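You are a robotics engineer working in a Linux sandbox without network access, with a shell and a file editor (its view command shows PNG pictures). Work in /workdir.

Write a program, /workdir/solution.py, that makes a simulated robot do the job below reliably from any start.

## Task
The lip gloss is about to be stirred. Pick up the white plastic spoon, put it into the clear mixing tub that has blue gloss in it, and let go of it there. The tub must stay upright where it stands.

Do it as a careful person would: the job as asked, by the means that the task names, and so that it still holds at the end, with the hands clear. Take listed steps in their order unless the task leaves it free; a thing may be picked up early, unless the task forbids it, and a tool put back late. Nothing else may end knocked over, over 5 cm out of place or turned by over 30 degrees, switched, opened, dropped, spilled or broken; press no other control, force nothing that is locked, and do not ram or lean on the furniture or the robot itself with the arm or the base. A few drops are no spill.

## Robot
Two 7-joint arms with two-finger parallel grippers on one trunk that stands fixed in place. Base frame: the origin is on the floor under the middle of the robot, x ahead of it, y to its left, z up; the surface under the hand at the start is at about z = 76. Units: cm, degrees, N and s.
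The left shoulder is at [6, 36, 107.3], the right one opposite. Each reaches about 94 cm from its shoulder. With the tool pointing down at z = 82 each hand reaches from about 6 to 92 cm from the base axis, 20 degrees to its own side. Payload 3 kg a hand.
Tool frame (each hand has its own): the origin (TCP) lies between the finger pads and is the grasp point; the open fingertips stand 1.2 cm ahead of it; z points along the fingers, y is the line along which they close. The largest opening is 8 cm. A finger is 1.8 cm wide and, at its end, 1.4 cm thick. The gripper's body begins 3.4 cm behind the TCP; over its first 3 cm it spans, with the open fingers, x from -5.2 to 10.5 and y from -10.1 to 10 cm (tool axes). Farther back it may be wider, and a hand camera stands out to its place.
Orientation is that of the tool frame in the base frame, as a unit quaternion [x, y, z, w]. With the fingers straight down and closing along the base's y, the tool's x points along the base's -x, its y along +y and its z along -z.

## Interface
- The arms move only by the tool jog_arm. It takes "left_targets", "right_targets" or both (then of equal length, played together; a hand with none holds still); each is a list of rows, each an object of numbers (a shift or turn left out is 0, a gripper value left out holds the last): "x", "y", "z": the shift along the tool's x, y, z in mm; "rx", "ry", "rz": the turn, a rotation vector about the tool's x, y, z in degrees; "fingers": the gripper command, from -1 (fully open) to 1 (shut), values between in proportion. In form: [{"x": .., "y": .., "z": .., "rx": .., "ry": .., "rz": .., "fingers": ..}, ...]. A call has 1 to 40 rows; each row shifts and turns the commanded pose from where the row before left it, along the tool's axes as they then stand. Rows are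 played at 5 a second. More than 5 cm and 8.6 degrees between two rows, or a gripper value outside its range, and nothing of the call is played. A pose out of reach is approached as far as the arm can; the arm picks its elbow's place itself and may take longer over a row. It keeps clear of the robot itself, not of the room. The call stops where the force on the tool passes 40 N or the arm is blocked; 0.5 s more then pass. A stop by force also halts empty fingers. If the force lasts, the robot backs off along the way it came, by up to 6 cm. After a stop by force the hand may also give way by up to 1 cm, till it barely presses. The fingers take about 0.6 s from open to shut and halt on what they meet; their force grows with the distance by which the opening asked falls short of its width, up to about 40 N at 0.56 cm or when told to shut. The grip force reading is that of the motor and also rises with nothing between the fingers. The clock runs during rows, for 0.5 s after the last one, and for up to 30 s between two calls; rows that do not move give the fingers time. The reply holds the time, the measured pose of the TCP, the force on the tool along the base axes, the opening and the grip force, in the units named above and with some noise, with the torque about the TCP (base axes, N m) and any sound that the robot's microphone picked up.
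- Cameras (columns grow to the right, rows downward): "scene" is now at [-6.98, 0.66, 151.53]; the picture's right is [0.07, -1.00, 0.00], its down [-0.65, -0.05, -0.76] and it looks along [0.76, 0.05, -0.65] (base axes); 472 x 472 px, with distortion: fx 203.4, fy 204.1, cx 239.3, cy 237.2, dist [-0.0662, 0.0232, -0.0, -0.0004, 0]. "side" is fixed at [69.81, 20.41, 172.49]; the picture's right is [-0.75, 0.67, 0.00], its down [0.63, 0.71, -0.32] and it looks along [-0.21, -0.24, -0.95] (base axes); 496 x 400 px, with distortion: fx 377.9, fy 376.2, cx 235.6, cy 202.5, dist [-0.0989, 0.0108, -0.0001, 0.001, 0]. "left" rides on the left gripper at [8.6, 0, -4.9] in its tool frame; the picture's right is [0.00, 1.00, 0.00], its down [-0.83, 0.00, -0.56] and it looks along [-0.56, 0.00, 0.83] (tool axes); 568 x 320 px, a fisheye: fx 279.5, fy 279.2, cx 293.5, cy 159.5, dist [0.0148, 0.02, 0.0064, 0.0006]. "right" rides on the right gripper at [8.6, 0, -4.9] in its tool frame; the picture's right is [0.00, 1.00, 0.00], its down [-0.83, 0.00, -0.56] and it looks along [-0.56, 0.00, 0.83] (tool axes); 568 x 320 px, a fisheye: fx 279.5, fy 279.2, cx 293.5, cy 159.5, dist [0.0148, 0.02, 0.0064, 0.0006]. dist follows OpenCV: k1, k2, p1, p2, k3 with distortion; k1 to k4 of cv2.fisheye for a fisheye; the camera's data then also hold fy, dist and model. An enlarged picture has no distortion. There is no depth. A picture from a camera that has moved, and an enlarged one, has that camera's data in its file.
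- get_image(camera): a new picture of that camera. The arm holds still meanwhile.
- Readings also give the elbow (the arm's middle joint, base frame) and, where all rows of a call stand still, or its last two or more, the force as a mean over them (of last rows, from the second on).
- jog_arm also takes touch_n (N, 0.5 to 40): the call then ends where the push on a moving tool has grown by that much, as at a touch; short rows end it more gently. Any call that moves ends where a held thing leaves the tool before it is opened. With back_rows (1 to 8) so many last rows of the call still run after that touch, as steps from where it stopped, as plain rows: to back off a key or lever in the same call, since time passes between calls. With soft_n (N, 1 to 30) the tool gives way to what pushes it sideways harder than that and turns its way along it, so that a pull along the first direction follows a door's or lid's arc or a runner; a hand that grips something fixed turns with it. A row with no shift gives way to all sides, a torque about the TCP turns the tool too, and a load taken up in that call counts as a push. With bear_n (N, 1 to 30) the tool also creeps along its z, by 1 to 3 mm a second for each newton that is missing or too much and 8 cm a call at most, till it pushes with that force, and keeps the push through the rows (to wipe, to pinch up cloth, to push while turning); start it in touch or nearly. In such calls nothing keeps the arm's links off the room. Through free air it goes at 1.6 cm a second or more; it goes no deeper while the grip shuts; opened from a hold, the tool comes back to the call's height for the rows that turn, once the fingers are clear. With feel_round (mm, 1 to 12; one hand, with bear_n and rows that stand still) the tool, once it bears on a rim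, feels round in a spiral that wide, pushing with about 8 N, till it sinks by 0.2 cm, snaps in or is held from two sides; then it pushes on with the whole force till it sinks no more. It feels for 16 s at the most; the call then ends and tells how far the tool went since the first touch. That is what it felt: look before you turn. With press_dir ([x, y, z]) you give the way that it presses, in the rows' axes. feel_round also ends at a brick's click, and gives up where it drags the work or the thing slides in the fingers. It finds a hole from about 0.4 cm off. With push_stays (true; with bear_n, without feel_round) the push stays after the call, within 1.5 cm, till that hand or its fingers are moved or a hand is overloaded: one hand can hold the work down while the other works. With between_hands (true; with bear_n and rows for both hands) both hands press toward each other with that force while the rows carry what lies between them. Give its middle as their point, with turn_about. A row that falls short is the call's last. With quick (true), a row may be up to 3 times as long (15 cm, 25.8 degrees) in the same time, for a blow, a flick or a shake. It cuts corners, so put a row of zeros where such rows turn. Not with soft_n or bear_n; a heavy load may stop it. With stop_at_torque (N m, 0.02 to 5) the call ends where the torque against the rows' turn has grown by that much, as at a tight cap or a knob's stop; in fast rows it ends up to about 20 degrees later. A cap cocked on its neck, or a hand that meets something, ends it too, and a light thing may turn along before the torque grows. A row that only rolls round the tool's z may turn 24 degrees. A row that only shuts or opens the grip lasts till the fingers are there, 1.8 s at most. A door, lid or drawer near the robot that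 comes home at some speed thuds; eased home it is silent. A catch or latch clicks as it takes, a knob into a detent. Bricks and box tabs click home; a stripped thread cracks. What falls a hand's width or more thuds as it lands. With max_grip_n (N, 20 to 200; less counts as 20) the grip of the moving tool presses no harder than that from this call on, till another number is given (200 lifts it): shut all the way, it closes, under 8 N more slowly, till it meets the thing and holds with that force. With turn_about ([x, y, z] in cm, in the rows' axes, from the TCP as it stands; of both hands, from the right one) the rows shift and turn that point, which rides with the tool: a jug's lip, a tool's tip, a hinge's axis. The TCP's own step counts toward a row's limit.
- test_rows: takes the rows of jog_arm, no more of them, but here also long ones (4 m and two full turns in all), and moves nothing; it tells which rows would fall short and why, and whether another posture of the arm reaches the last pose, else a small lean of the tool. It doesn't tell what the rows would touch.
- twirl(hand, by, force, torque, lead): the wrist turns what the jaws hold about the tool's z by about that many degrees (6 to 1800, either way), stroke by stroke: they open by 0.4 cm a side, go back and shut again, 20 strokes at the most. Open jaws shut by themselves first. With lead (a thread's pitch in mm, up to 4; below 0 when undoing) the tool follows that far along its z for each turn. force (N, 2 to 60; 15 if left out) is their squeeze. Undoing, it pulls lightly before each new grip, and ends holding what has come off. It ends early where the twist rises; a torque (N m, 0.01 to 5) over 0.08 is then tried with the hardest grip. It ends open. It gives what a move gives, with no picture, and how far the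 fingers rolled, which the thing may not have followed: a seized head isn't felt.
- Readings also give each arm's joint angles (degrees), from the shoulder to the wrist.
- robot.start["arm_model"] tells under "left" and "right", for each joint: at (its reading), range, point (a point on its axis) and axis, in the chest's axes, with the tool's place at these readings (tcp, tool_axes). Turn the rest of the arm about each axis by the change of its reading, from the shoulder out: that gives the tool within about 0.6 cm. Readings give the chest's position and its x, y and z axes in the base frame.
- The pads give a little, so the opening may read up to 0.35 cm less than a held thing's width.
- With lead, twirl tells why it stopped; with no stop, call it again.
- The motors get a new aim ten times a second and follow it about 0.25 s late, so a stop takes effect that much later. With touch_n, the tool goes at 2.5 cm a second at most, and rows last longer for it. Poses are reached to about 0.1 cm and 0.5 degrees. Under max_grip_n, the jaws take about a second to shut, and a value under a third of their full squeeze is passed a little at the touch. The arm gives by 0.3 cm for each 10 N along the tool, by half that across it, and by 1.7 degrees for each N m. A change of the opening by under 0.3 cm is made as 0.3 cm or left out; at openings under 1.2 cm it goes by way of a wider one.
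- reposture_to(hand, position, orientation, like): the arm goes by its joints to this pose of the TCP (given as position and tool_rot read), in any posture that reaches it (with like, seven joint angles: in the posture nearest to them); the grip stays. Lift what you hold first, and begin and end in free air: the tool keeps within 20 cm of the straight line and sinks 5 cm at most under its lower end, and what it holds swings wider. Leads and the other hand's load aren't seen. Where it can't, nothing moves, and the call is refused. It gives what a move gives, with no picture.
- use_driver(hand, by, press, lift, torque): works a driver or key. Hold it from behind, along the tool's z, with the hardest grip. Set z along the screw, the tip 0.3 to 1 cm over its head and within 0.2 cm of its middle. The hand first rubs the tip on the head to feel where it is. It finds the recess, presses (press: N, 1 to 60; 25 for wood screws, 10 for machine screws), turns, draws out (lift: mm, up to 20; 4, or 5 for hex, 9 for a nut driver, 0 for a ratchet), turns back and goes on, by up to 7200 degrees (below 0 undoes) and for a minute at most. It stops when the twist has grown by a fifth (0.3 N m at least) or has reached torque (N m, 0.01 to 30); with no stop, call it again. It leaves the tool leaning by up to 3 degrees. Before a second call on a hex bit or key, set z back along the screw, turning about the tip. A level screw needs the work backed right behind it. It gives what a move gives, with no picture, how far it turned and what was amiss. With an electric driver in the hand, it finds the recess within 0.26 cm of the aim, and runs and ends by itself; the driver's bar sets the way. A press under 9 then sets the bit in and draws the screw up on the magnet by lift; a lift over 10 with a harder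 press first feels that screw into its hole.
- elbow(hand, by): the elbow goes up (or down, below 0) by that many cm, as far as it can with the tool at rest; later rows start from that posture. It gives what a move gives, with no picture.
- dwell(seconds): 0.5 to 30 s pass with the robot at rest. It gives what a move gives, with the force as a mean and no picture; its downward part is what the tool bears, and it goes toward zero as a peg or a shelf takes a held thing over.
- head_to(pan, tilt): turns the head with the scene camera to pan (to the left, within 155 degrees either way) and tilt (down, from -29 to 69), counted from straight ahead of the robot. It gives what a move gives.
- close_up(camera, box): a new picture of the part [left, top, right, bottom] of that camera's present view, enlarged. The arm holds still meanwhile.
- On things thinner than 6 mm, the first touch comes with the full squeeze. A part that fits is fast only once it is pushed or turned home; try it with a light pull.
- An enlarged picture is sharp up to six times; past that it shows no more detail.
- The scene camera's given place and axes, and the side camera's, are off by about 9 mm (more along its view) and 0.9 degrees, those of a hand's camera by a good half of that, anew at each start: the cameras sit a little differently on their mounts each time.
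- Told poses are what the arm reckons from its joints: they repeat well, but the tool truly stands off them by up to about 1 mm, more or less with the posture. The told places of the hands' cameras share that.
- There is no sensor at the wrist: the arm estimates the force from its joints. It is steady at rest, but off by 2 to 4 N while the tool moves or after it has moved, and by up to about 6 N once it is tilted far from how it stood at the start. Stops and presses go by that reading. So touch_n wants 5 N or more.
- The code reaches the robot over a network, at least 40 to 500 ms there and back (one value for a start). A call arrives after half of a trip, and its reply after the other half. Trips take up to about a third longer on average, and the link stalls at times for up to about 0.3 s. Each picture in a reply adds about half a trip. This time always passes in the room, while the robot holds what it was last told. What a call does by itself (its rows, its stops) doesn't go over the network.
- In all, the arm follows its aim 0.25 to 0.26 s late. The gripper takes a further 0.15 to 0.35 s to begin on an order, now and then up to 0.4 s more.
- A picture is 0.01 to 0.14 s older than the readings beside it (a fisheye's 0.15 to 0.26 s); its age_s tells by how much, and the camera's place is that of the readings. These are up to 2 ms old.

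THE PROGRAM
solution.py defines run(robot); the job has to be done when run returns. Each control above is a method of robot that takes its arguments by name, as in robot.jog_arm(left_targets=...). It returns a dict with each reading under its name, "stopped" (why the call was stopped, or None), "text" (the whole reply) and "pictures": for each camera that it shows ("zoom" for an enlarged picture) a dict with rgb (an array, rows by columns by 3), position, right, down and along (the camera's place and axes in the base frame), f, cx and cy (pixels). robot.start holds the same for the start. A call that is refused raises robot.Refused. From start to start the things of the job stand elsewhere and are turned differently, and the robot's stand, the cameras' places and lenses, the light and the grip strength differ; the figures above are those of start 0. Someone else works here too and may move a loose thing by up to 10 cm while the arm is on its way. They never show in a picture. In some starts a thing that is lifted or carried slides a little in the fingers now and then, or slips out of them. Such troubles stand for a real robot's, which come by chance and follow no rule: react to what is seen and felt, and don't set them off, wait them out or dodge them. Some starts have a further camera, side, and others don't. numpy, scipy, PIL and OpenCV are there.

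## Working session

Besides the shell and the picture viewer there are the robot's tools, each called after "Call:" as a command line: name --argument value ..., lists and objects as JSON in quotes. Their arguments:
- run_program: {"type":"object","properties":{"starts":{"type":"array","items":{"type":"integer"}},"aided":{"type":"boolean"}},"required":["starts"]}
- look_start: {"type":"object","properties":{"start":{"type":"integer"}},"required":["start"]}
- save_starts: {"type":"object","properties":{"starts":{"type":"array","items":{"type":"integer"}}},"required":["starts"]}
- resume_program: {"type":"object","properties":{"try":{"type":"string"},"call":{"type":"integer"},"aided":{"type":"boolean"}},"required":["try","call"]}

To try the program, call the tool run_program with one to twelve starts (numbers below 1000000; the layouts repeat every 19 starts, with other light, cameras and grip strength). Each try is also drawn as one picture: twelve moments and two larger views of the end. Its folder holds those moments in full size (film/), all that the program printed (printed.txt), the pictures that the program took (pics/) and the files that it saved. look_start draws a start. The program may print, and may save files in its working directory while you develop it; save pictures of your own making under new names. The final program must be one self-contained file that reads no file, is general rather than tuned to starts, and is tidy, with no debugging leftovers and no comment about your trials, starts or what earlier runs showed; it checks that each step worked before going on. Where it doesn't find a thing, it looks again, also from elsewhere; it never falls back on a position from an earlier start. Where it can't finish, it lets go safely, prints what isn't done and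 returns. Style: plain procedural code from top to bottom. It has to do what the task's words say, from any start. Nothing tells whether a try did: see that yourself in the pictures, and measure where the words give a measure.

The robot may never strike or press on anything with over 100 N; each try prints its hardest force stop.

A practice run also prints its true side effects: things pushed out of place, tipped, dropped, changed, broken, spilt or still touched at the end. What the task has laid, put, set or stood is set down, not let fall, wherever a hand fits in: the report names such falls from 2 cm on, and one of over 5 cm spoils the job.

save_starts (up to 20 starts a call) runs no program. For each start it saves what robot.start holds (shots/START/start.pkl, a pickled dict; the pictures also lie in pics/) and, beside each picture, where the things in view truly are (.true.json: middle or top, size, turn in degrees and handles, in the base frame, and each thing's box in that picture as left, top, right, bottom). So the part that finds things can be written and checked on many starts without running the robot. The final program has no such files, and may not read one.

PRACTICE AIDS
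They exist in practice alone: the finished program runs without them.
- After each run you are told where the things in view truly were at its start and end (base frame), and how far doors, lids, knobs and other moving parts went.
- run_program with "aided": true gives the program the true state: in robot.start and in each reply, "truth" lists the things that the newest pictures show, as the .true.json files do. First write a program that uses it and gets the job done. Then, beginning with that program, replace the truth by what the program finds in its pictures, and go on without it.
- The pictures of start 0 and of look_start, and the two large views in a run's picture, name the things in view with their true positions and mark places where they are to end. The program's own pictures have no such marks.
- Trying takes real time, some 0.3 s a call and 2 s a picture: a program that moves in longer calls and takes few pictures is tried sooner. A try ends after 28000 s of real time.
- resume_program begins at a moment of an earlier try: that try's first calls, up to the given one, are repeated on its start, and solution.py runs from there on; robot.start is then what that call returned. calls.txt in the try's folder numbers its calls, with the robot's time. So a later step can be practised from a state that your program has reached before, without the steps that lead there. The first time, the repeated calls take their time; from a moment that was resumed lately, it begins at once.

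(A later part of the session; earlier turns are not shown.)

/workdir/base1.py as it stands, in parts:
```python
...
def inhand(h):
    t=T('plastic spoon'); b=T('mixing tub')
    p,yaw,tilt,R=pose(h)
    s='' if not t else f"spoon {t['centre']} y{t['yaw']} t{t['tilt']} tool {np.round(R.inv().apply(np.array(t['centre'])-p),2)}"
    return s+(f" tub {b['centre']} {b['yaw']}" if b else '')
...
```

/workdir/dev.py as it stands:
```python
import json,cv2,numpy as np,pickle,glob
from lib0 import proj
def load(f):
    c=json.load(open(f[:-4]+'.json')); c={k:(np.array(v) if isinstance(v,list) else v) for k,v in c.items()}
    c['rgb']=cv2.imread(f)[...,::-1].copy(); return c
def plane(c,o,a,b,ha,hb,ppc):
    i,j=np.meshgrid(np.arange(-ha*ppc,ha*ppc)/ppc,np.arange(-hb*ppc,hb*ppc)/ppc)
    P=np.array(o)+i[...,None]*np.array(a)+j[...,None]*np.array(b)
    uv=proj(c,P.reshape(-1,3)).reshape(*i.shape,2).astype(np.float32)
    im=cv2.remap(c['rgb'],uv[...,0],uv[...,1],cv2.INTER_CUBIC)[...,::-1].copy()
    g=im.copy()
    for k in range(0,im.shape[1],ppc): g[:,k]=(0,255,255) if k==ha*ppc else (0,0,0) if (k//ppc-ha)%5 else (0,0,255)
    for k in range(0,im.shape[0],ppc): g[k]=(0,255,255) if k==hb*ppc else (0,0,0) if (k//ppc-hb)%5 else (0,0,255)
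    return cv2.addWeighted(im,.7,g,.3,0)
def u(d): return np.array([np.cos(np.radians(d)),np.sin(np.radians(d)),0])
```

View /workdir/v/z1.png

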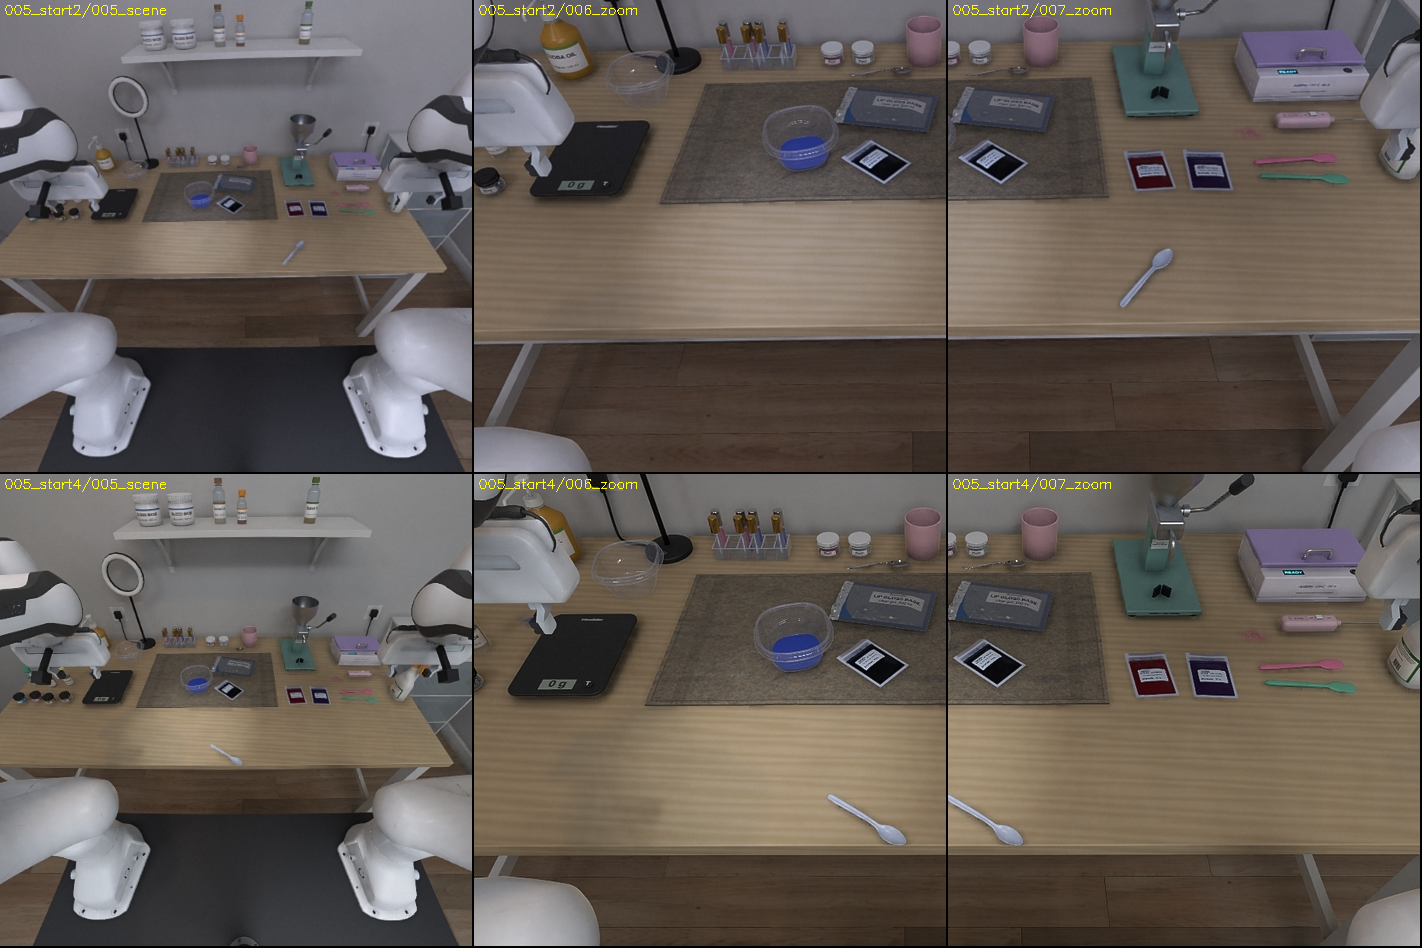

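```bash
cd /workdir && cat > per.py <<'E'
import itertools

import cv2
import numpy as np
from scipy import ndimage
from scipy.spatial.transform import Rotation

TABLE = 76.0
GLOSS_LEVEL = TABLE + 1.4
RIM_LEVEL = TABLE + 7.4
GLOSS_HALF_SIZES = np.array([4.35, 4.7])
UP = np.array([0.0, 0.0, 1.0])

# The spoon's outline: distance from the bowl's tip, half width, height over what it lies on.
SPOON = np.array([
    [0.0, 0.05, 0.7], [0.2, 0.35, 0.7], [0.7, 0.72, 0.7], [1.2, 0.97, 0.7], [1.9, 1.16, 0.7], [2.9, 1.22, 0.7],
    [3.4, 1.17, 0.7], [3.9, 0.95, 0.67], [4.5, 0.6, 0.65], [5.2, 0.45, 0.68], [6.3, 0.41, 0.85], [7.3, 0.43, 0.8],
    [8.3, 0.45, 0.7], [9.3, 0.46, 0.6], [10.3, 0.48, 0.5], [11.0, 0.49, 0.44], [11.7, 0.5, 0.37], [12.4, 0.51, 0.3],
    [13.0, 0.52, 0.25], [13.5, 0.52, 0.2], [13.95, 0.38, 0.17], [14.15, 0.2, 0.15], [14.2, 0.05, 0.15]])
BOWL_AT = 2.4
GRIP_AT = 9.0


def heading(degrees):
    angle = np.radians(degrees)
    return np.stack([np.cos(angle), np.sin(angle), 0 * angle], -1)


def project(pic, points):
    axes = np.array([pic["right"], pic["down"], pic["along"]])
    x, y, z = np.moveaxis((points - pic["position"]) @ axes.T, -1, 0)
    k = pic.get("dist")
    if pic.get("model") == "fisheye":
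        radius = np.hypot(x, y) + 1e-9
        angle = np.arctan2(radius, z)
        scale = angle * np.polyval([k[3], k[2], k[1], k[0], 1], angle ** 2) / radius
    else:
        z = np.maximum(z, 1e-3)
        scale = (1 if k is None else np.polyval([k[4], k[1], k[0], 1], (x * x + y * y) / z ** 2)) / z
    return pic["f"] * x * scale + pic["cx"], pic.get("fy", pic["f"]) * y * scale + pic["cy"]


def sample(pic, image, points):
    """The image's values where the points show; NaN outside the picture."""
    column, row = project(pic, points)
    return ndimage.map_coordinates(image, [row, column], order=1, cval=np.nan, output=np.float32)


def log_colours(pic):
    return np.log(cv2.GaussianBlur(pic["rgb"].astype(np.float32), (0, 0), 0.8) + 6)


def whiteness(pic):
    colours = log_colours(pic)
    return colours.min(2) - 0.5 * colours.max(2)


def blueness(pic):
    red, green, blue = np.moveaxis(log_colours(pic), -1, 0)
    return blue - np.maximum(red, green) - np.abs(red - green)


def level_grid(centre, half, step):
    """A square of points in the level plane through centre."""
    ticks = np.arange(-half, half + step / 2, step)
    x, y = np.meshgrid(ticks, ticks, indexing="ij")
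    return centre + np.stack([x, y, 0 * x], -1)


def search(score, spans, counts, rounds=3):
    """The offsets within the spans that score best, found on ever finer grids, and their score."""
    best, spans = np.zeros(len(spans)), np.array(spans, float)
    for _ in range(rounds):
        grid = best + spans * np.array(list(itertools.product(*[np.linspace(-1, 1, n) for n in counts])))
        scores = score(grid)
        best = grid[np.argmax(scores)]
        spans, counts = spans * 2 / (np.array(counts) - 1), [5] * len(counts)
    return best, scores.max()


def spoon_edges(pic, image, grips, yaws, pitches, margin):
    """For each pose of the spoon, side and station of its outline: the image just inside less just outside."""
    slope = np.gradient(SPOON[:, :2], axis=0)
    normal = np.stack([-slope[:, 1], slope[:, 0], 0 * slope[:, 0]], 1) / np.linalg.norm(slope, axis=1)[:, None]
    axes = Rotation.from_euler("ZY", np.stack(np.broadcast_arrays(yaws, pitches), -1), degrees=True).as_matrix()
    values = []
    for shift in (-margin, margin):
        local = (SPOON + shift * normal - [GRIP_AT, 0, 0]) * np.array([[[-1, 1, 1]], [[-1, -1, 1]]])
        values.append(sample(pic, image, grips[:, None, None] + local @ axes.transpose(0, 2, 1)[:, None]))
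    return np.nan_to_num(values[0] - values[1])


def spoon_match(pic, white, grips, yaws, pitches, margin):
    """How well a white spoon in each pose fits the picture: 1 at best, about 0 for no spoon."""
    edges = np.tanh(spoon_edges(pic, white, grips, yaws, pitches, margin) / 0.25)
    return (edges.min(1) + edges.mean(1)).mean(1) / 2


def fit_spoon(pic, white, grip, yaw, margin, rise=0.0):
    """Refine a lying spoon's grip point and yaw; its height may change by rise along the line of sight."""
    sight = (pic["position"] - grip) / (pic["position"] - grip)[2]
    basis = np.array([heading(yaw), heading(yaw + 90), sight])
    spans, counts = [0.7 + 2 * margin, 2 * margin + 0.2, rise, 4 + 10 * margin], [7, 7, 7 if rise else 2, 7]
    best, score = search(lambda d: spoon_match(pic, white, grip + d[:, :3] @ basis, yaw + d[:, 3], 0, margin), spans, counts)
    return grip + best[:3] @ basis, yaw + best[3], score


def find_spoon(pic, centre, half):
    """The best white spoon lying in the square about centre: grip point, yaw and score."""
    white, step = whiteness(pic), 0.4
    grid = level_grid(centre + 0.7 * UP, half, step)
    top = sample(pic, white, grid)
    blobs = np.nan_to_num(ndimage.gaussian_filter(top, 0.6 / step) - ndimage.gaussian_filter(top, 1.3 / step, truncate=2))
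    peaks = (blobs == ndimage.maximum_filter(blobs, 5)) & (blobs > 0.015)
    bowls = grid[peaks][np.argsort(-blobs[peaks])[:80]] - 0.7 * UP
    yaws = np.repeat(np.arange(0.0, 360.0, 3.0), 3)
    lengths = GRIP_AT - BOWL_AT + np.tile([-0.8, 0.0, 0.8], len(yaws) // 3)
    guesses = []
    for bowl in bowls:
        grips = bowl - lengths[:, None] * heading(yaws)
        scores = spoon_match(pic, white, grips, yaws, 0, 0.42)
        guesses.append((grips[scores.argmax()], yaws[scores.argmax()], scores.max()))
    guesses.sort(key=lambda guess: -guess[2])
    fits = [fit_spoon(pic, white, grip, yaw, 0.3) for grip, yaw, _ in guesses[:4]]
    return sorted(fits, key=lambda fit: -fit[2])
E
cat > truth.py <<'E'
import json,glob,numpy as np,re
def shot_truth(i):
    T={}
    for f in glob.glob(f'shots/{i}/pics/*.true.json'):
        for t in json.load(open(f))['things']: T[t['name']]=t
    return T
def u(d): return np.array([np.cos(np.radians(d)),np.sin(np.radians(d)),0])
def grip_of(t): return np.array(t['centre'])-1.9*u(t['yaw']),t['yaw']
E
cat > t2.py <<'E'
from dev import load; from per import *; from truth import *; import time
def rep(f,T):
    c=load(f); t0=time.time(); g,y=grip_of(T['plastic spoon'])
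    R=find_spoon(c,np.array([65,0,76.]),60)
    print(f[5:],'%.1fs'%(time.time()-t0),' | '.join(f"{np.round((a-g)[:2],1)} {(b-y+180)%360-180:.0f} {s:.2f}" for a,b,s in R[:3]))
for d in sorted(glob.glob('runs/00[45]*')):
    T=shot_truth(int(d.split('start')[1]))
    for f in sorted(glob.glob(d+'/pics/00[5-7]_*.png')): rep(f,T)
for i in range(19):
    for f in sorted(glob.glob(f'shots/{i}/pics/*_s*.png')): rep(f,shot_truth(i))
E
python3 t2.py
```

```text
004_start0/pics/005_scene.png 0.3s [0. 2.] 0 0.34 | [-16.7 -11.7] 131 0.31 | [-50.   -0.4] -39 0.30
004_start0/pics/006_zoom.png 0.3s [26.8 30.7] 5 0.47 | [27.5 31.5] 178 0.44 | [33.3 41.7] -54 0.35
004_start0/pics/007_zoom.png 0.3s [-0.1  1.8] 1 0.59 | [15.4 -1. ] 43 0.48 | [20.6 -9. ] 129 0.47
004_start5/pics/005_scene.png 0.3s [-12.7  44.2] 168 0.41 | [-12.7  46. ] 168 0.40 | [-12.8  46.1] -16 0.40
004_start5/pics/006_zoom.png 0.3s [-12.9  28.7] 167 0.57 | [-12.8  65. ] -16 0.56 | [-12.8  60.8] -16 0.54
004_start5/pics/007_zoom.png 0.3s [-13.    3.2] 168 0.61 | [-13.   20.5] 167 0.60 | [-13.    6.3] 168 0.58
004_start6/pics/005_scene.png 0.3s [-36.2 -54.9] -149 0.49 | [-17.6 -19.7] 170 0.43 | [-17.6 -16.9] 170 0.43
004_start6/pics/006_zoom.png 0.3s [1.2 1.6] -0 0.66 | [-17.7 -15.2] 171 0.51 | [-17.8 -17. ] 170 0.50
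004_start6/pics/007_zoom.png 0.3s [-17.9 -68.3] -4 0.55 | [-17.8 -30.7] -6 0.54 | [-17.7 -27.9] -7 0.54
005_start1/pics/005_scene.png 0.3s [-0.3  0.1] 0 0.49 | [ 2.8 -2.3] -177 0.37 | [ 2.8 -2.4] -177 0.37
005_start1/pics/006_zoom.png 0.3s [23.3 27.7] -96 0.55 | [41.  36.6] -147 0.47 | [37.9 36.9] 28 0.40
005_start1/pics/007_zoom.png 0.3s [-0.5  0. ] -0 0.83 | [23.3 27.7] -95 0.54 | [16.9 -6.4] -143 0.50
005_start2/pics/005_scene.png 0.3s [-8.7  2.2] 134 0.42 | [-8.7 -0.4] -50 0.41 | [-8.7 -3.4] 133 0.39
005_start2/pics/006_zoom.png 0.3s [-9.3 21.2] -50 0.48 | [-9.3 23.1] -50 0.47 | [-9.4 26.6] -50 0.46
005_start2/pics/007_zoom.png 0.3s [-8.9 -1.6] 133 0.54 | [ -8.5 -36. ] 136 0.52 | [ 22.2 -13.7] 134 0.48
005_start3/pics/005_scene.png 0.3s [-0.7  1.2] -0 0.36 | [-19.5 -46.7] 72 0.33 | [-11.4  28.2] 163 0.33
005_start3/pics/006_zoom.png 0.3s [-0.9  1.1] -0 0.73 | [-11.5  -4.8] 162 0.46 | [ 0.8 -2.5] -175 0.45
005_start3/pics/007_zoom.png 0.3s [-0.8  1.1] -1 0.60 | [-11.6 -44.3] -23 0.50 | [ 23.9 -46.1] -114 0.49
005_start4/pics/005_scene.png 0.3s [ 1.8 -1. ] -1 0.55 | [ 1.8 -1. ] -1 0.55 | [-0.3 -4.1] -178 0.41
005_start4/pics/006_zoom.png 0.3s [ 1.7 -1. ] -1 0.72 | [ 1.7 -1. ] -1 0.72 | [37.7 -4.7] -10 0.54
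005_start4/pics/007_zoom.png 0.3s [ 1.5 -1.4] -1 0.69 | [ 1.6 -1.2] -1 0.69 | [ 32.3 -35.9] -53 0.52
005_start7/pics/005_scene.png 0.3s [-2.3  0.6] 0 0.49 | [23.8 -8.1] 153 0.39 | [-12.2 -41.5] 6 0.37
005_start7/pics/006_zoom.png 0.3s [30.  21.3] 112 0.53 | [25.5 26.4] -63 0.52 | [41.6 30.5] -124 0.39
005_start7/pics/007_zoom.png 0.3s [-2.5  0.6] 0 0.82 | [29.9 21.2] 113 0.52 | [ 23.7 -18.7] 62 0.49
005_start8/pics/005_scene.png 0.3s [2.3 1.4] 0 0.50 | [2.2 1.4] 0 0.50 | [ 2.9 -2.3] -175 0.40
005_start8/pics/006_zoom.png 0.3s [2.1 1.4] 0 0.76 | [ 37.2 -14.1] 136 0.54 | [2.1 1.7] -175 0.40
005_start8/pics/007_zoom.png 0.3s [ 26.  -47.8] 177 0.51 | [ 36.3 -46.3] -11 0.41 | [55.8 -4.1] -102 0.41
/0/pics/000_scene.png 0.3s [0.3 2. ] 1 0.34 | [-16.1 -32.2] 75 0.32 | [-50.   -0.3] -38 0.31
/0/pics/000_side.png 0.3s [-1.   0.9] 0 0.73 | [-32.9  42.1] -62 0.71 | [-34.8  42.6] -62 0.70
/1/pics/000_scene.png 0.3s [-0.5  0.3] 0 0.50 | [-29.  -22.4] 166 0.45 | [ 2.5 -2.1] -178 0.39
/1/pics/000_side.png 0.3s [-40.1  37.6] 21 0.75 | [-40.6  37.8] 20 0.74 | [-38.9  37.1] 22 0.70
/2/pics/000_scene.png 0.3s [-12.8 -24. ] -143 0.42 | [-27.5 -22.6] -14 0.40 | [ -8.2 -34.4] 136 0.36
/2/pics/000_side.png 0.3s [-39.7 -17. ] 66 0.68 | [-0.3 -0.1] -0 0.66 | [32.3 20.9] -93 0.53
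/3/pics/000_scene.png 0.3s [-29.1 -45.1] 15 0.53 | [-29.1 -45.1] 15 0.53 | [-29.1 -45.1] 15 0.52
/3/pics/000_side.png 0.3s [31.5 -7.1] -64 0.52 | [48.8  1.8] -119 0.44 | [28.9  2.6] 21 0.39
/4/pics/000_scene.png 0.3s [ 1.8 -1. ] -1 0.52 | [ -7.5 -68. ] -112 0.42 | [ -7.5 -68.1] -112 0.42
/4/pics/000_side.png 0.3s [-14.7 -41.9] -10 0.68 | [-0.9  0.4] 1 0.63 | [-21.5  43.8] 108 0.62
/5/pics/000_scene.png 0.3s [-12.4  56.2] -16 0.42 | [-12.4  29.4] -16 0.42 | [-12.5  47. ] -16 0.42
/5/pics/000_side.png 0.3s [56.2 27.9] -12 0.51 | [-26.1 -16.9] 160 0.44 | [-21.2  38.9] -13 0.43
/6/pics/000_scene.png 0.3s [-35.9 -54.7] -150 0.46 | [-17.8 -64.1] -6 0.40 | [-34.5 -56.5] -150 0.39
/6/pics/000_side.png 0.3s [18.9 -7.1] -51 0.56 | [19.8 -6.2] 130 0.53 | [ 18.7 -52.3] 76 0.50
/7/pics/000_scene.png 0.3s [-2.4  0.9] 0 0.50 | [-2.4  1. ] 0 0.50 | [-3.6  4.2] 176 0.37
/7/pics/000_side.png 0.3s [-26.1  50.5] -131 0.74 | [-27.5  50.9] -130 0.71 | [-1.3 -1.4] -0 0.69
/8/pics/000_scene.png 0.3s [1.5 2.2] -0 0.52 | [ 2.1 -1.5] -175 0.41 | [54.6 -3.6] -105 0.34
/8/pics/000_side.png 0.3s [-35.6 -66. ] 120 0.64 | [-31.3 -62.9] 119 0.59 | [-29.6 -61.8] 119 0.54
/9/pics/000_scene.png 0.3s [-1.8 -0.1] -0 0.48 | [-0.9 -3.9] -175 0.38 | [-30.1  57.6] 83 0.31
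/9/pics/000_side.png 0.3s [29.6 47.1] -13 0.48 | [39.1  9. ] -106 0.44 | [-35.9  19.3] 171 0.38
/10/pics/000_scene.png 0.3s [-39.1 -43. ] 60 0.41 | [-39.4 -42.4] 60 0.40 | [-32.4  59.4] 119 0.38
/10/pics/000_side.png 0.3s [-0.2 -0.3] -1 0.76 | [-0.3 -0.3] -1 0.76 | [ 11.3 -40.4] -67 0.51
/11/pics/000_scene.png 0.3s [-0.4 -0.3] 0 0.66 | [ 0.7 -3.8] -177 0.54 | [ 0.7 -3.9] -176 0.54
/11/pics/000_side.png 0.3s [-0.2 -0.1] 1 0.77 | [-23.4 -29.6] 105 0.66 | [ 1.2 -3.5] -177 0.53
/12/pics/000_scene.png 0.3s [-30.6 -31.9] -67 0.45 | [-30.6 -32. ] -68 0.45 | [-2.   0.7] -0 0.42
/12/pics/000_side.png 0.3s [-25.5 -13.2] 21 0.71 | [-0.6  0.2] -0 0.61 | [47.9 15.1] 161 0.47
/13/pics/000_scene.png 0.3s [-0.4  1.9] 1 0.47 | [-0.4  2. ] 1 0.47 | [-2.2  5.1] 177 0.35
/13/pics/000_side.png 0.3s [-27.3  45. ] -150 0.62 | [-31.1 -22.3] -90 0.60 | [47.8 15.8] 50 0.46
/14/pics/000_scene.png 0.3s [-38.3  -5.4] -138 0.45 | [-38.   -5.9] -138 0.43 | [-27.9  91.3] -81 0.37
/14/pics/000_side.png 0.3s [-0.3  0.5] 1 0.70 | [23.3 32. ] 147 0.57 | [18.4 36.9] 145 0.53
/15/pics/000_scene.png 0.3s [-24.7   2.5] -178 0.42 | [-33.3  77.3] 90 0.41 | [-24.8 -18.1] -4 0.41
/15/pics/000_side.png 0.3s [-1.4 -0.3] -0 0.78 | [10.5 25.3] -44 0.61 | [  4.4 -13.4] 174 0.59
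/16/pics/000_scene.png 0.3s [0.3 0. ] 1 0.43 | [0.4 0. ] 1 0.43 | [-1.3  3.3] 175 0.34
/16/pics/000_side.png 0.3s [-27.3  39.8] -149 0.75 | [-40.7 -11. ] -96 0.68 | [-38.3  -9.9] -97 0.63
/17/pics/000_scene.png 0.3s [-2. -0.] -2 0.59 | [-36.3 -44.7] 39 0.58 | [-35.9 -45.3] 39 0.54
/17/pics/000_side.png 0.3s [-0.2 -0.7] 0 0.82 | [50.7  3. ] 7 0.61 | [-0.4 -4.5] -178 0.55
/18/pics/000_scene.png 0.3s [0.4 0.4] -2 0.46 | [-13.7 -24.4] -114 0.37 | [-2.9 -1.3] -178 0.36
/18/pics/000_side.png 0.3s [-0.3 -0.5] -0 0.78 | [22.8  3.7] -22 0.55 | [-3.5 -2.4] -177 0.46
```

```bash
cd /workdir && cat > t3.py <<'E'
from dev import load; from per import *
rows=[]
for f in ['runs/004_start0/pics/007_zoom.png','runs/004_start5/pics/007_zoom.png','runs/005_start2/pics/007_zoom.png','runs/005_start3/pics/007_zoom.png']:
    c=load(f); L=log_colours(c); w=whiteness(c); br=L[...,2]-L[...,0]
    g=lambda a,k: cv2.cvtColor(np.clip(128+(a-np.median(a))*k,0,255).astype(np.uint8),cv2.COLOR_GRAY2BGR)
    rows.append(np.hstack([c['rgb'][...,::-1],g(w,200),g(br,150)])[60:390])
cv2.imwrite('v/w1.png',np.vstack(rows))
E
python3 t3.py
```

```text
(no output)
```

View /workdir/v/w1.png

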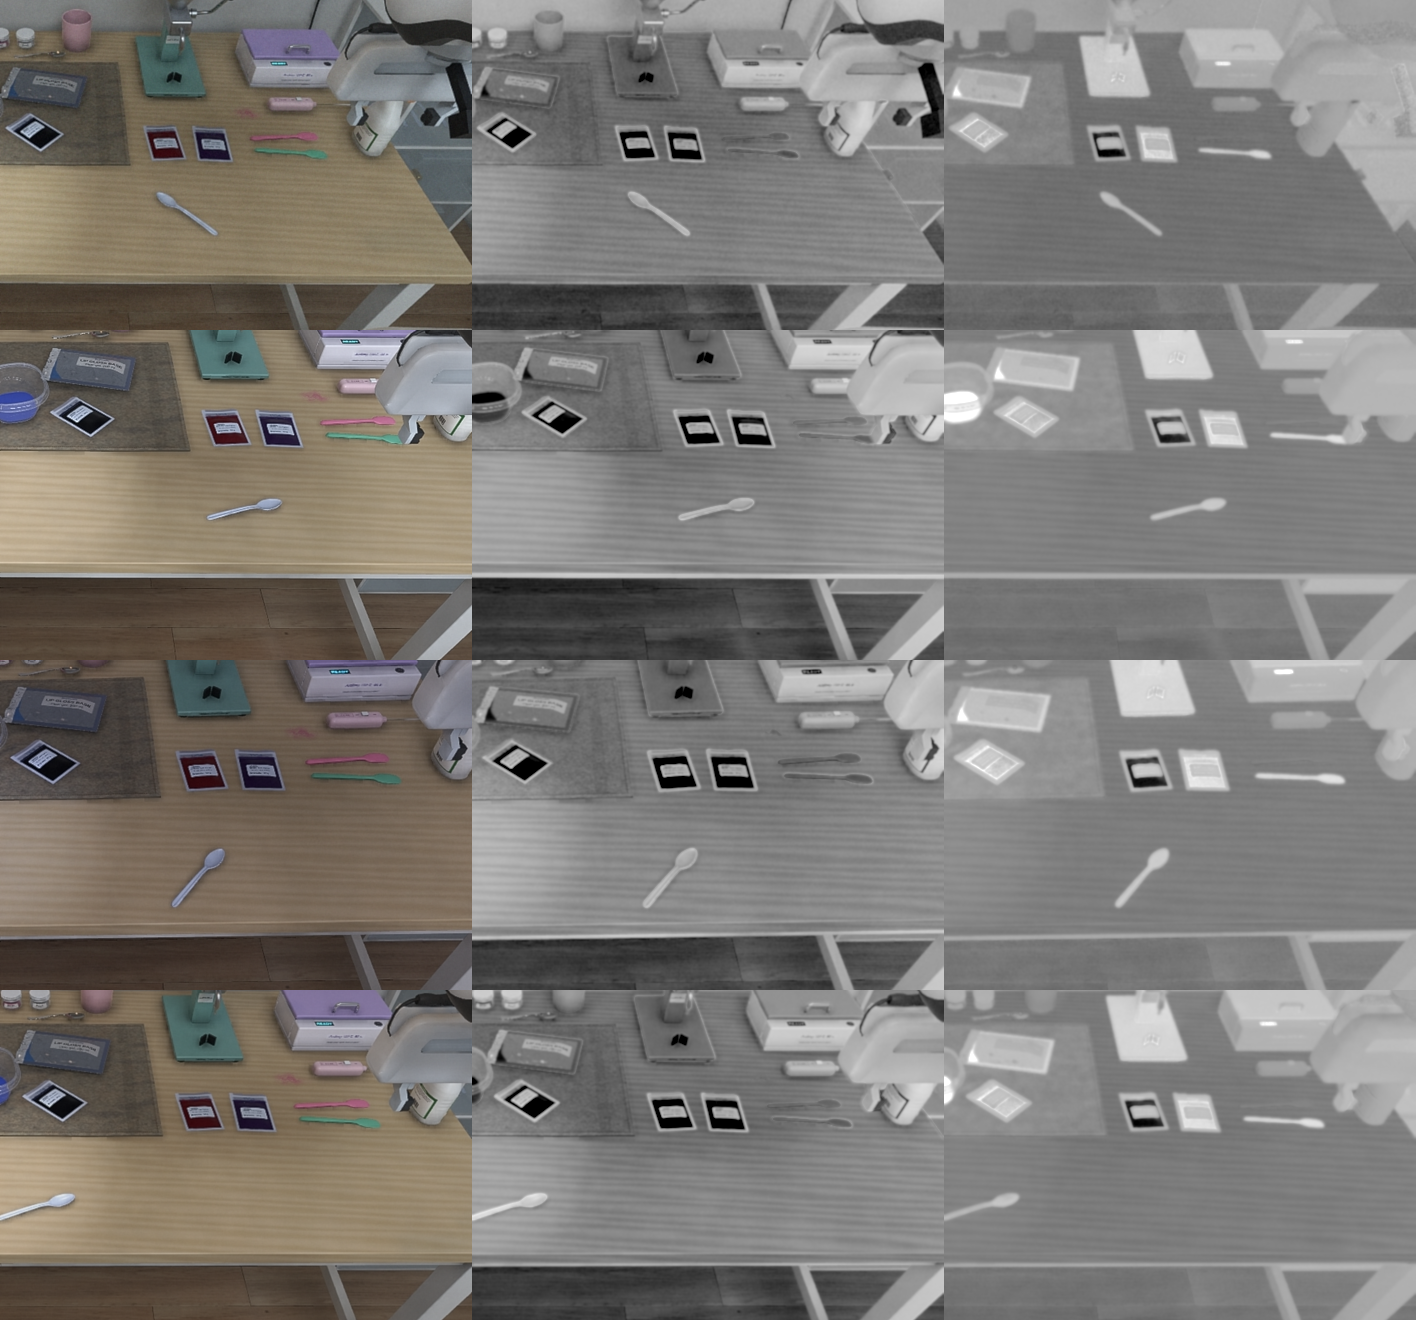

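```bash
cd /workdir && python3 - <<'E'
s=open('per.py').read()
s=s.replace('''    colours = log_colours(pic)
    return colours.min(2) - 0.5 * colours.max(2)''','''    colours = log_colours(pic) - SPOON_TINT
    return colours.min(2) - 0.7 * colours.max(2)''')
s=s.replace("BOWL_AT = 2.4\n","SPOON_PARTS = np.split(np.arange(len(SPOON)), [3, 7, 10, 15, 20])\nSPOON_TINT = np.array([0.0, 0.05, 0.18])\nBOWL_AT = 2.4\n")
s=s.replace('''    return (edges.min(1) + edges.mean(1)).mean(1) / 2
''','''    parts = np.array([(edges.min(1) + edges.mean(1))[:, part].mean(1) / 2 for part in SPOON_PARTS])
    return (parts.min(0) + parts.mean(0)) / 2
''')
s=s.replace('''    blobs = np.nan_to_num(ndimage.gaussian_filter(top, 0.6 / step) - ndimage.gaussian_filter(top, 1.3 / step, truncate=2))
    peaks = (blobs == ndimage.maximum_filter(blobs, 5)) & (blobs > 0.015)
    bowls = grid[peaks][np.argsort(-blobs[peaks])[:80]] - 0.7 * UP
''','''    top = np.nan_to_num(top, nan=np.median(white))
    xx, yy, xy = [ndimage.gaussian_filter(top, 1.1 / step, order=order) for order in [(2, 0), (0, 2), (1, 1)]]
    blobs = -(xx + yy) / 2 - np.hypot((xx - yy) / 2, xy)
    peaks = blobs == ndimage.maximum_filter(blobs, 7)
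    bowls = grid[peaks][np.argsort(-blobs[peaks])[:150]] - 0.7 * UP
''')
s=s.replace("ndimage.gaussian_filter(top, 1.1","ndimage.gaussian_filter(top - top.mean(), 1.1")
open('per.py','w').write(s)
E
cat > t2.py <<'E'
from dev import load; from per import *; from truth import *; import time
def rep(f,T):
    c=load(f); t0=time.time(); g,y=grip_of(T['plastic spoon'])
    R=find_spoon(c,np.array([65,0,76.]),60)
    ok=[s for a,b,s in R if np.linalg.norm((a-g)[:2])<4 and abs((b-y+180)%360-180)<10]
    bad=[(s,a) for a,b,s in R if np.linalg.norm((a-g)[:2])>8]
    flip=[s for a,b,s in R if np.linalg.norm((a-g)[:2])<8 and abs((b-y+180)%360-180)>90]
    return f"{f.split('_')[-1][:5]} T{max(ok,default=0):.2f} F{bad[0][0] if bad else 0:.2f}@{np.round(bad[0][1][:2]).astype(int) if bad else ''} R{max(flip,default=0):.2f}"
for d in sorted(glob.glob('runs/00[45]*')):
    T=shot_truth(int(d.split('start')[1]))
    print(d[5:],' | '.join(rep(f,T) for f in sorted(glob.glob(d+'/pics/00[5-7]_*.png'))))
for i in range(19):
    print(i,' | '.join(rep(f,shot_truth(i)) for f in sorted(glob.glob(f'shots/{i}/pics/*_s*.png'))))
E
time python3 t2.py
```

```text
004_start0 scene T0.33 F0.15@[ 70 -24] R0.30 | zoom. T0.00 F0.26@[80 16] R0.00 | zoom. T0.83 F0.32@[ 75 -23] R0.47
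004_start5 scene T0.37 F0.25@[45  8] R0.33 | zoom. T0.00 F0.31@[45 44] R0.00 | zoom. T0.83 F0.31@[ 86 -38] R0.39
004_start6 scene T0.39 F0.32@[41  3] R0.32 | zoom. T0.81 F0.29@[122  51] R0.36 | zoom. T0.00 F0.37@[ 40 -33] R0.00
005_start1 scene T0.45 F0.17@[ 70 -20] R0.39 | zoom. T0.00 F0.24@[90 18] R0.00 | zoom. T0.88 F0.30@[ 70 -21] R0.39
005_start2 scene T0.53 F0.26@[40 10] R0.38 | zoom. T0.00 F0.29@[39 45] R0.00 | zoom. T0.81 F0.36@[ 40 -36] R0.30
005_start3 scene T0.36 F0.23@[ 39 -17] R0.32 | zoom. T0.82 F0.27@[39 46] R0.38 | zoom. T0.33 F0.37@[ 39 -35] R0.26
005_start4 scene T0.54 F0.22@[ 67 -32] R0.45 | zoom. T0.88 F0.24@[75  3] R0.33 | zoom. T0.49 F0.33@[ 74 -27] R0.26
005_start7 scene T0.44 F0.21@[ 67 -30] R0.39 | zoom. T0.00 F0.25@[112  30] R0.00 | zoom. T0.88 F0.33@[ 71 -32] R0.35
005_start8 scene T0.51 F0.19@[ 70 -34] R0.42 | zoom. T0.91 F0.23@[113  41] R0.40 | zoom. T0.00 F0.31@[ 73 -32] R0.00
0 scene T0.33 F0.15@[ 21 -39] R0.29 | side. T0.70 F0.42@[103   8] R0.48
1 scene T0.45 F0.21@[ 19 -41] R0.40 | side. T0.70 F0.30@[ 71 -25] R0.40
2 scene T0.55 F0.25@[ 37 -42] R0.39 | side. T0.64 F0.45@[109   7] R0.50
3 scene T0.41 F0.22@[ 39 -41] R0.36 | side. T0.73 F0.32@[ 80 -33] R0.35
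4 scene T0.53 F0.23@[ 71 -32] R0.45 | side. T0.75 F0.41@[ 22 -35] R0.44
5 scene T0.36 F0.30@[46 26] R0.31 | side. T0.74 F0.43@[114  -2] R0.41
6 scene T0.41 F0.28@[ 40 -13] R0.34 | side. T0.69 F0.31@[ 82 -21] R0.39
7 scene T0.47 F0.17@[ 67 -34] R0.40 | side. T0.66 F0.52@[103   2] R0.45
8 scene T0.50 F0.22@[ 69 -33] R0.43 | side. T0.68 F0.30@[ 70 -30] R0.45
9 scene T0.45 F0.19@[ 70 -40] R0.40 | side. T0.72 F0.43@[106  -3] R0.41
10 scene T0.30 F0.20@[32 52] R0.27 | side. T0.82 F0.32@[110  -3] R0.36
11 scene T0.61 F0.24@[-2 27] R0.49 | side. T0.75 F0.30@[ 14 -34] R0.44
12 scene T0.42 F0.17@[ 30 -40] R0.36 | side. T0.73 F0.33@[109   3] R0.48
13 scene T0.44 F0.17@[74  7] R0.37 | side. T0.65 F0.30@[ 70 -36] R0.42
14 scene T0.27 F0.21@[35 54] R0.25 | side. T0.81 F0.40@[ 76 -39] R0.42
15 scene T0.43 F0.26@[32 51] R0.36 | side. T0.81 F0.48@[ 70 -40] R0.39
16 scene T0.41 F0.16@[ 27 -45] R0.38 | side. T0.71 F0.31@[ 76 -37] R0.48
17 scene T0.57 F0.24@[ 72 -20] R0.48 | side. T0.81 F0.56@[104  13] R0.40
18 scene T0.42 F0.26@[34 50] R0.38 | side. T0.80 F0.52@[109  -8] R0.39
real	0m35.679s
user	0m35.092s
sys	0m0.187s
```

```bash
cd /workdir && cat >> per.py <<'E'


def finger_match(pic, grey, tcp, axes, opening, shifts):
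    """How well the black pads' edges fit the picture for each shift of the camera (tool axes)."""
    back = [[0.9, opening / 2 + 0.9, z] for z in np.linspace(0.0, 1.05, 6)]
    tip = [[0.9, opening / 2 + y, 1.22] for y in np.linspace(0.2, 0.75, 4)]
    outward = np.array([[0, 1, 0]] * len(back) + [[0, 0, 1]] * len(tip))
    values = []
    for margin in (0.07, -0.07):
        local = (np.array(back + tip) + margin * outward) * np.array([[[1, 1, 1]], [[1, -1, 1]]])
        values.append(sample(pic, grey, tcp + (local - shifts[:, None, None]) @ axes.T))
    return np.tanh(np.nan_to_num(values[0] - values[1]) / 0.8).mean((1, 2))


def camera_shift(pic, tcp, axes, opening):
    """Where the hand's camera sits off its told place, from where the fingers show, and the fit's score."""
    grey = log_colours(pic).mean(2)
    basis = np.array([[0.0, 1.0, 0.0], [0.6, 0.0, 0.8], [-0.8, 0.0, 0.6]])
    best, score = search(lambda d: finger_match(pic, grey, tcp, axes, opening, d @ basis), [1.0, 1.3, 1.8], [21, 27, 13])
    return best @ basis, score
E
cat > t4.py <<'E'
from dev import load; from per import *; from truth import *; import time
def tool(c):
    z=0.8264*c['along']-0.5631*c['down']; x=-0.5631*c['along']-0.8264*c['down']; y=c['right']
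    return c['position']-8.6*x+4.9*z, np.array([x,y,z]).T
for d in sorted(glob.glob('runs/00[45]*')):
    T=shot_truth(int(d.split('start')[1])); g,y=grip_of(T['plastic spoon']); g[2]=76
    h='right' if d.endswith('start5') else 'left'
    print(d)
    for f in sorted(glob.glob(d+f'/pics/*_{h}.png'))[1:4]:
        c=load(f); tcp,ax=tool(c); t0=time.time()
        sh,sc=camera_shift(c,tcp,ax,3.16)
        out=f"   z{tcp[2]:.0f} shift {np.round(sh,2)} {sc:.2f}"
        for k in (0,1):
            c2=dict(c,position=c['position']+k*ax@sh)
            a,b,s=find_spoon(c2,g,20)[0]
            a,b,s=fit_spoon(c2,whiteness(c2),a,b,0.15)
            out+=f" | {np.round((a-g)@np.array([u(y),u(y+90)]).T,2)} {(b-y+180)%360-180:.1f} {s:.2f}"
        a,b,s=fit_spoon(c2,whiteness(c2),a,b,0.15,1.5)
        out+=f" | {np.round((a-g)@np.array([u(y),u(y+90),UP]).T,2)} {s:.2f} {time.time()-t0:.1f}s"
        print(out)
E
python3 t4.py
```

```text
runs/004_start0
   z96 shift [-0.52  0.45  0.3 ] 0.85 | [-0.63 -0.64] -0.3 0.86 | [-0.31 -0.19] -0.4 0.85 | [-0.15 -0.19 -0.25] 0.86 1.2s
   z90 shift [-0.52  0.45  0.3 ] 0.83 | [-0.61 -0.58] -0.3 0.88 | [-0.25 -0.08] -0.5 0.88 | [-0.19 -0.08 -0.12] 0.89 1.2s
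   z84 shift [-0.52  0.45  0.3 ] 0.83 | [-0.51 -0.53] -0.2 0.88 | [-0.17 -0.03] -0.8 0.79 | [-0.   -0.08 -0.25] 0.88 1.2s
runs/004_start5
   z96 shift [ 0.63 -0.02 -0.41] 0.88 | [0.37 0.43] 1.1 0.80 | [-0.12  0.36] 1.0 0.84 | [-0.17  0.36  0.12] 0.84 1.2s
   z90 shift [ 0.63 -0.02 -0.41] 0.87 | [0.46 0.29] 1.1 0.72 | [-0.01  0.21] 1.1 0.85 | [-0.01  0.21  0.  ] 0.85 1.2s
   z84 shift [ 0.63 -0.02 -0.41] 0.87 | [-0.21  0.15] 1.1 0.40 | [-0.12  0.06] 1.6 0.81 | [ 0.06  0.06 -0.25] 0.86 1.2s
runs/004_start6
   z96 shift [0.32 0.15 0.17] 0.88 | [ 0.22 -0.03] -0.2 0.78 | [-0.17  0.11] -0.2 0.77 | [-0.13  0.11 -0.12] 0.77 1.2s
   z90 shift [0.32 0.15 0.17] 0.89 | [ 0.18 -0.07] 0.2 0.81 | [-0.26  0.07] 0.2 0.79 | [-0.05  0.07 -0.25] 0.81 1.2s
   z84 shift [0.32 0.15 0.17] 0.88 | [ 0.1  -0.12] 0.2 0.81 | [-0.29  0.02] -0.2 0.72 | [-0.11  0.06 -0.25] 0.82 1.2s
runs/005_start1
   z96 shift [0.53 0.3  0.07] 0.80 | [ 0.61 -0.45] -0.2 0.84 | [ 0.04 -0.18] 0.2 0.84 | [-0.01 -0.18  0.12] 0.84 1.2s
   z90 shift [0.53 0.3  0.07] 0.79 | [ 0.56 -0.45] 0.1 0.87 | [-0.09 -0.12] 0.1 0.87 | [ 0.06 -0.12 -0.12] 0.87 1.2s
   z84 shift [0.53 0.3  0.07] 0.80 | [ 0.37 -0.43] -0.1 0.86 | [-0.2 -0.1] -0.2 0.86 | [-0.03 -0.11 -0.12] 0.86 1.2s
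runs/005_start2
   z96 shift [-0.22 -0.37  0.82] 0.82 | [-0.07  0.44] 0.0 0.82 | [-0.22  0.01] 0.2 0.85 | [-0.13  0.02 -0.25] 0.87 1.2s
   z90 shift [-0.16 -0.37  0.78] 0.83 | [0.04 0.46] 0.0 0.70 | [-0.27  0.06] 0.3 0.87 | [-0.15  0.1  -0.25] 0.90 1.2s
   z84 shift [-0.16 -0.37  0.78] 0.83 | [0.11 0.43] 0.0 0.57 | [-0.35 -0.01] -0.2 0.77 | [-0.18  0.   -0.25] 0.89 1.4s
runs/005_start3
   z96 shift [ 0.64 -0.05 -0.52] 0.82 | [0.54 0.01] 0.2 0.67 | [ 0.05 -0.05] 0.3 0.76 | [ 0.18 -0.05 -0.12] 0.77 1.2s
   z90 shift [ 0.66 -0.02 -0.49] 0.82 | [0.37 0.01] 0.2 0.57 | [-0.09 -0.01] 0.4 0.79 | [-0.03 -0.01 -0.12] 0.80 1.2s
   z84 shift [ 0.66 -0.02 -0.49] 0.84 | [0.2  0.03] 0.2 0.38 | [-0.16 -0.01] 0.4 0.76 | [ 0.02 -0.05 -0.25] 0.80 1.2s
runs/005_start4
   z96 shift [-0.21 -0.37  0.34] 0.71 | [-0.17  0.27] 0.6 0.78 | [-0.17 -0.1 ] 0.6 0.78 | [ 0.   -0.09 -0.25] 0.79 1.2s
   z90 shift [-0.19 -0.37  0.36] 0.68 | [-0.13  0.31] 0.6 0.82 | [-0.18 -0.05] 0.5 0.77 | [-0.06 -0.05 -0.25] 0.82 1.2s
   z84 shift [-0.16 -0.37  0.28] 0.84 | [-0.12  0.3 ] 0.3 0.84 | [-0.18 -0.06] 0.1 0.75 | [-0.   -0.1  -0.25] 0.85 1.2s
runs/005_start7
   z96 shift [ 0.24 -0.07  0.94] 0.65 | [0.28 0.29] -0.2 0.75 | [-0.51  0.2 ] -0.2 0.74 | [-0.24  0.21 -0.5 ] 0.78 1.2s
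   z90 shift [ 0.21 -0.1   0.9 ] 0.87 | [0.42 0.2 ] -0.2 0.73 | [-0.32  0.07] -0.3 0.68 | [-0.07  0.11 -0.5 ] 0.80 1.2s
   z84 shift [ 0.21 -0.1   0.9 ] 0.86 | [0.65 0.15] -0.8 0.53 | [-0.32  0.04] -0.4 0.65 | [-0.04  0.09 -0.38] 0.80 1.2s
runs/005_start8
   z96 shift [-0.34 -0.5   0.54] 0.85 | [-0.09  0.41] 0.9 0.77 | [-0.08 -0.07] 0.5 0.83 | [-0.08 -0.07  0.  ] 0.83 1.2s
   z90 shift [-0.34 -0.52  0.54] 0.87 | [-0.19  0.36] 0.5 0.79 | [-0.19 -0.16] 0.4 0.84 | [ 0.01 -0.15 -0.25] 0.86 1.2s
   z84 shift [-0.34 -0.5   0.54] 0.88 | [-0.17  0.45] 0.5 0.73 | [-0.26 -0.06] 0.5 0.79 | [-0.17 -0.06 -0.12] 0.86 1.2s
```

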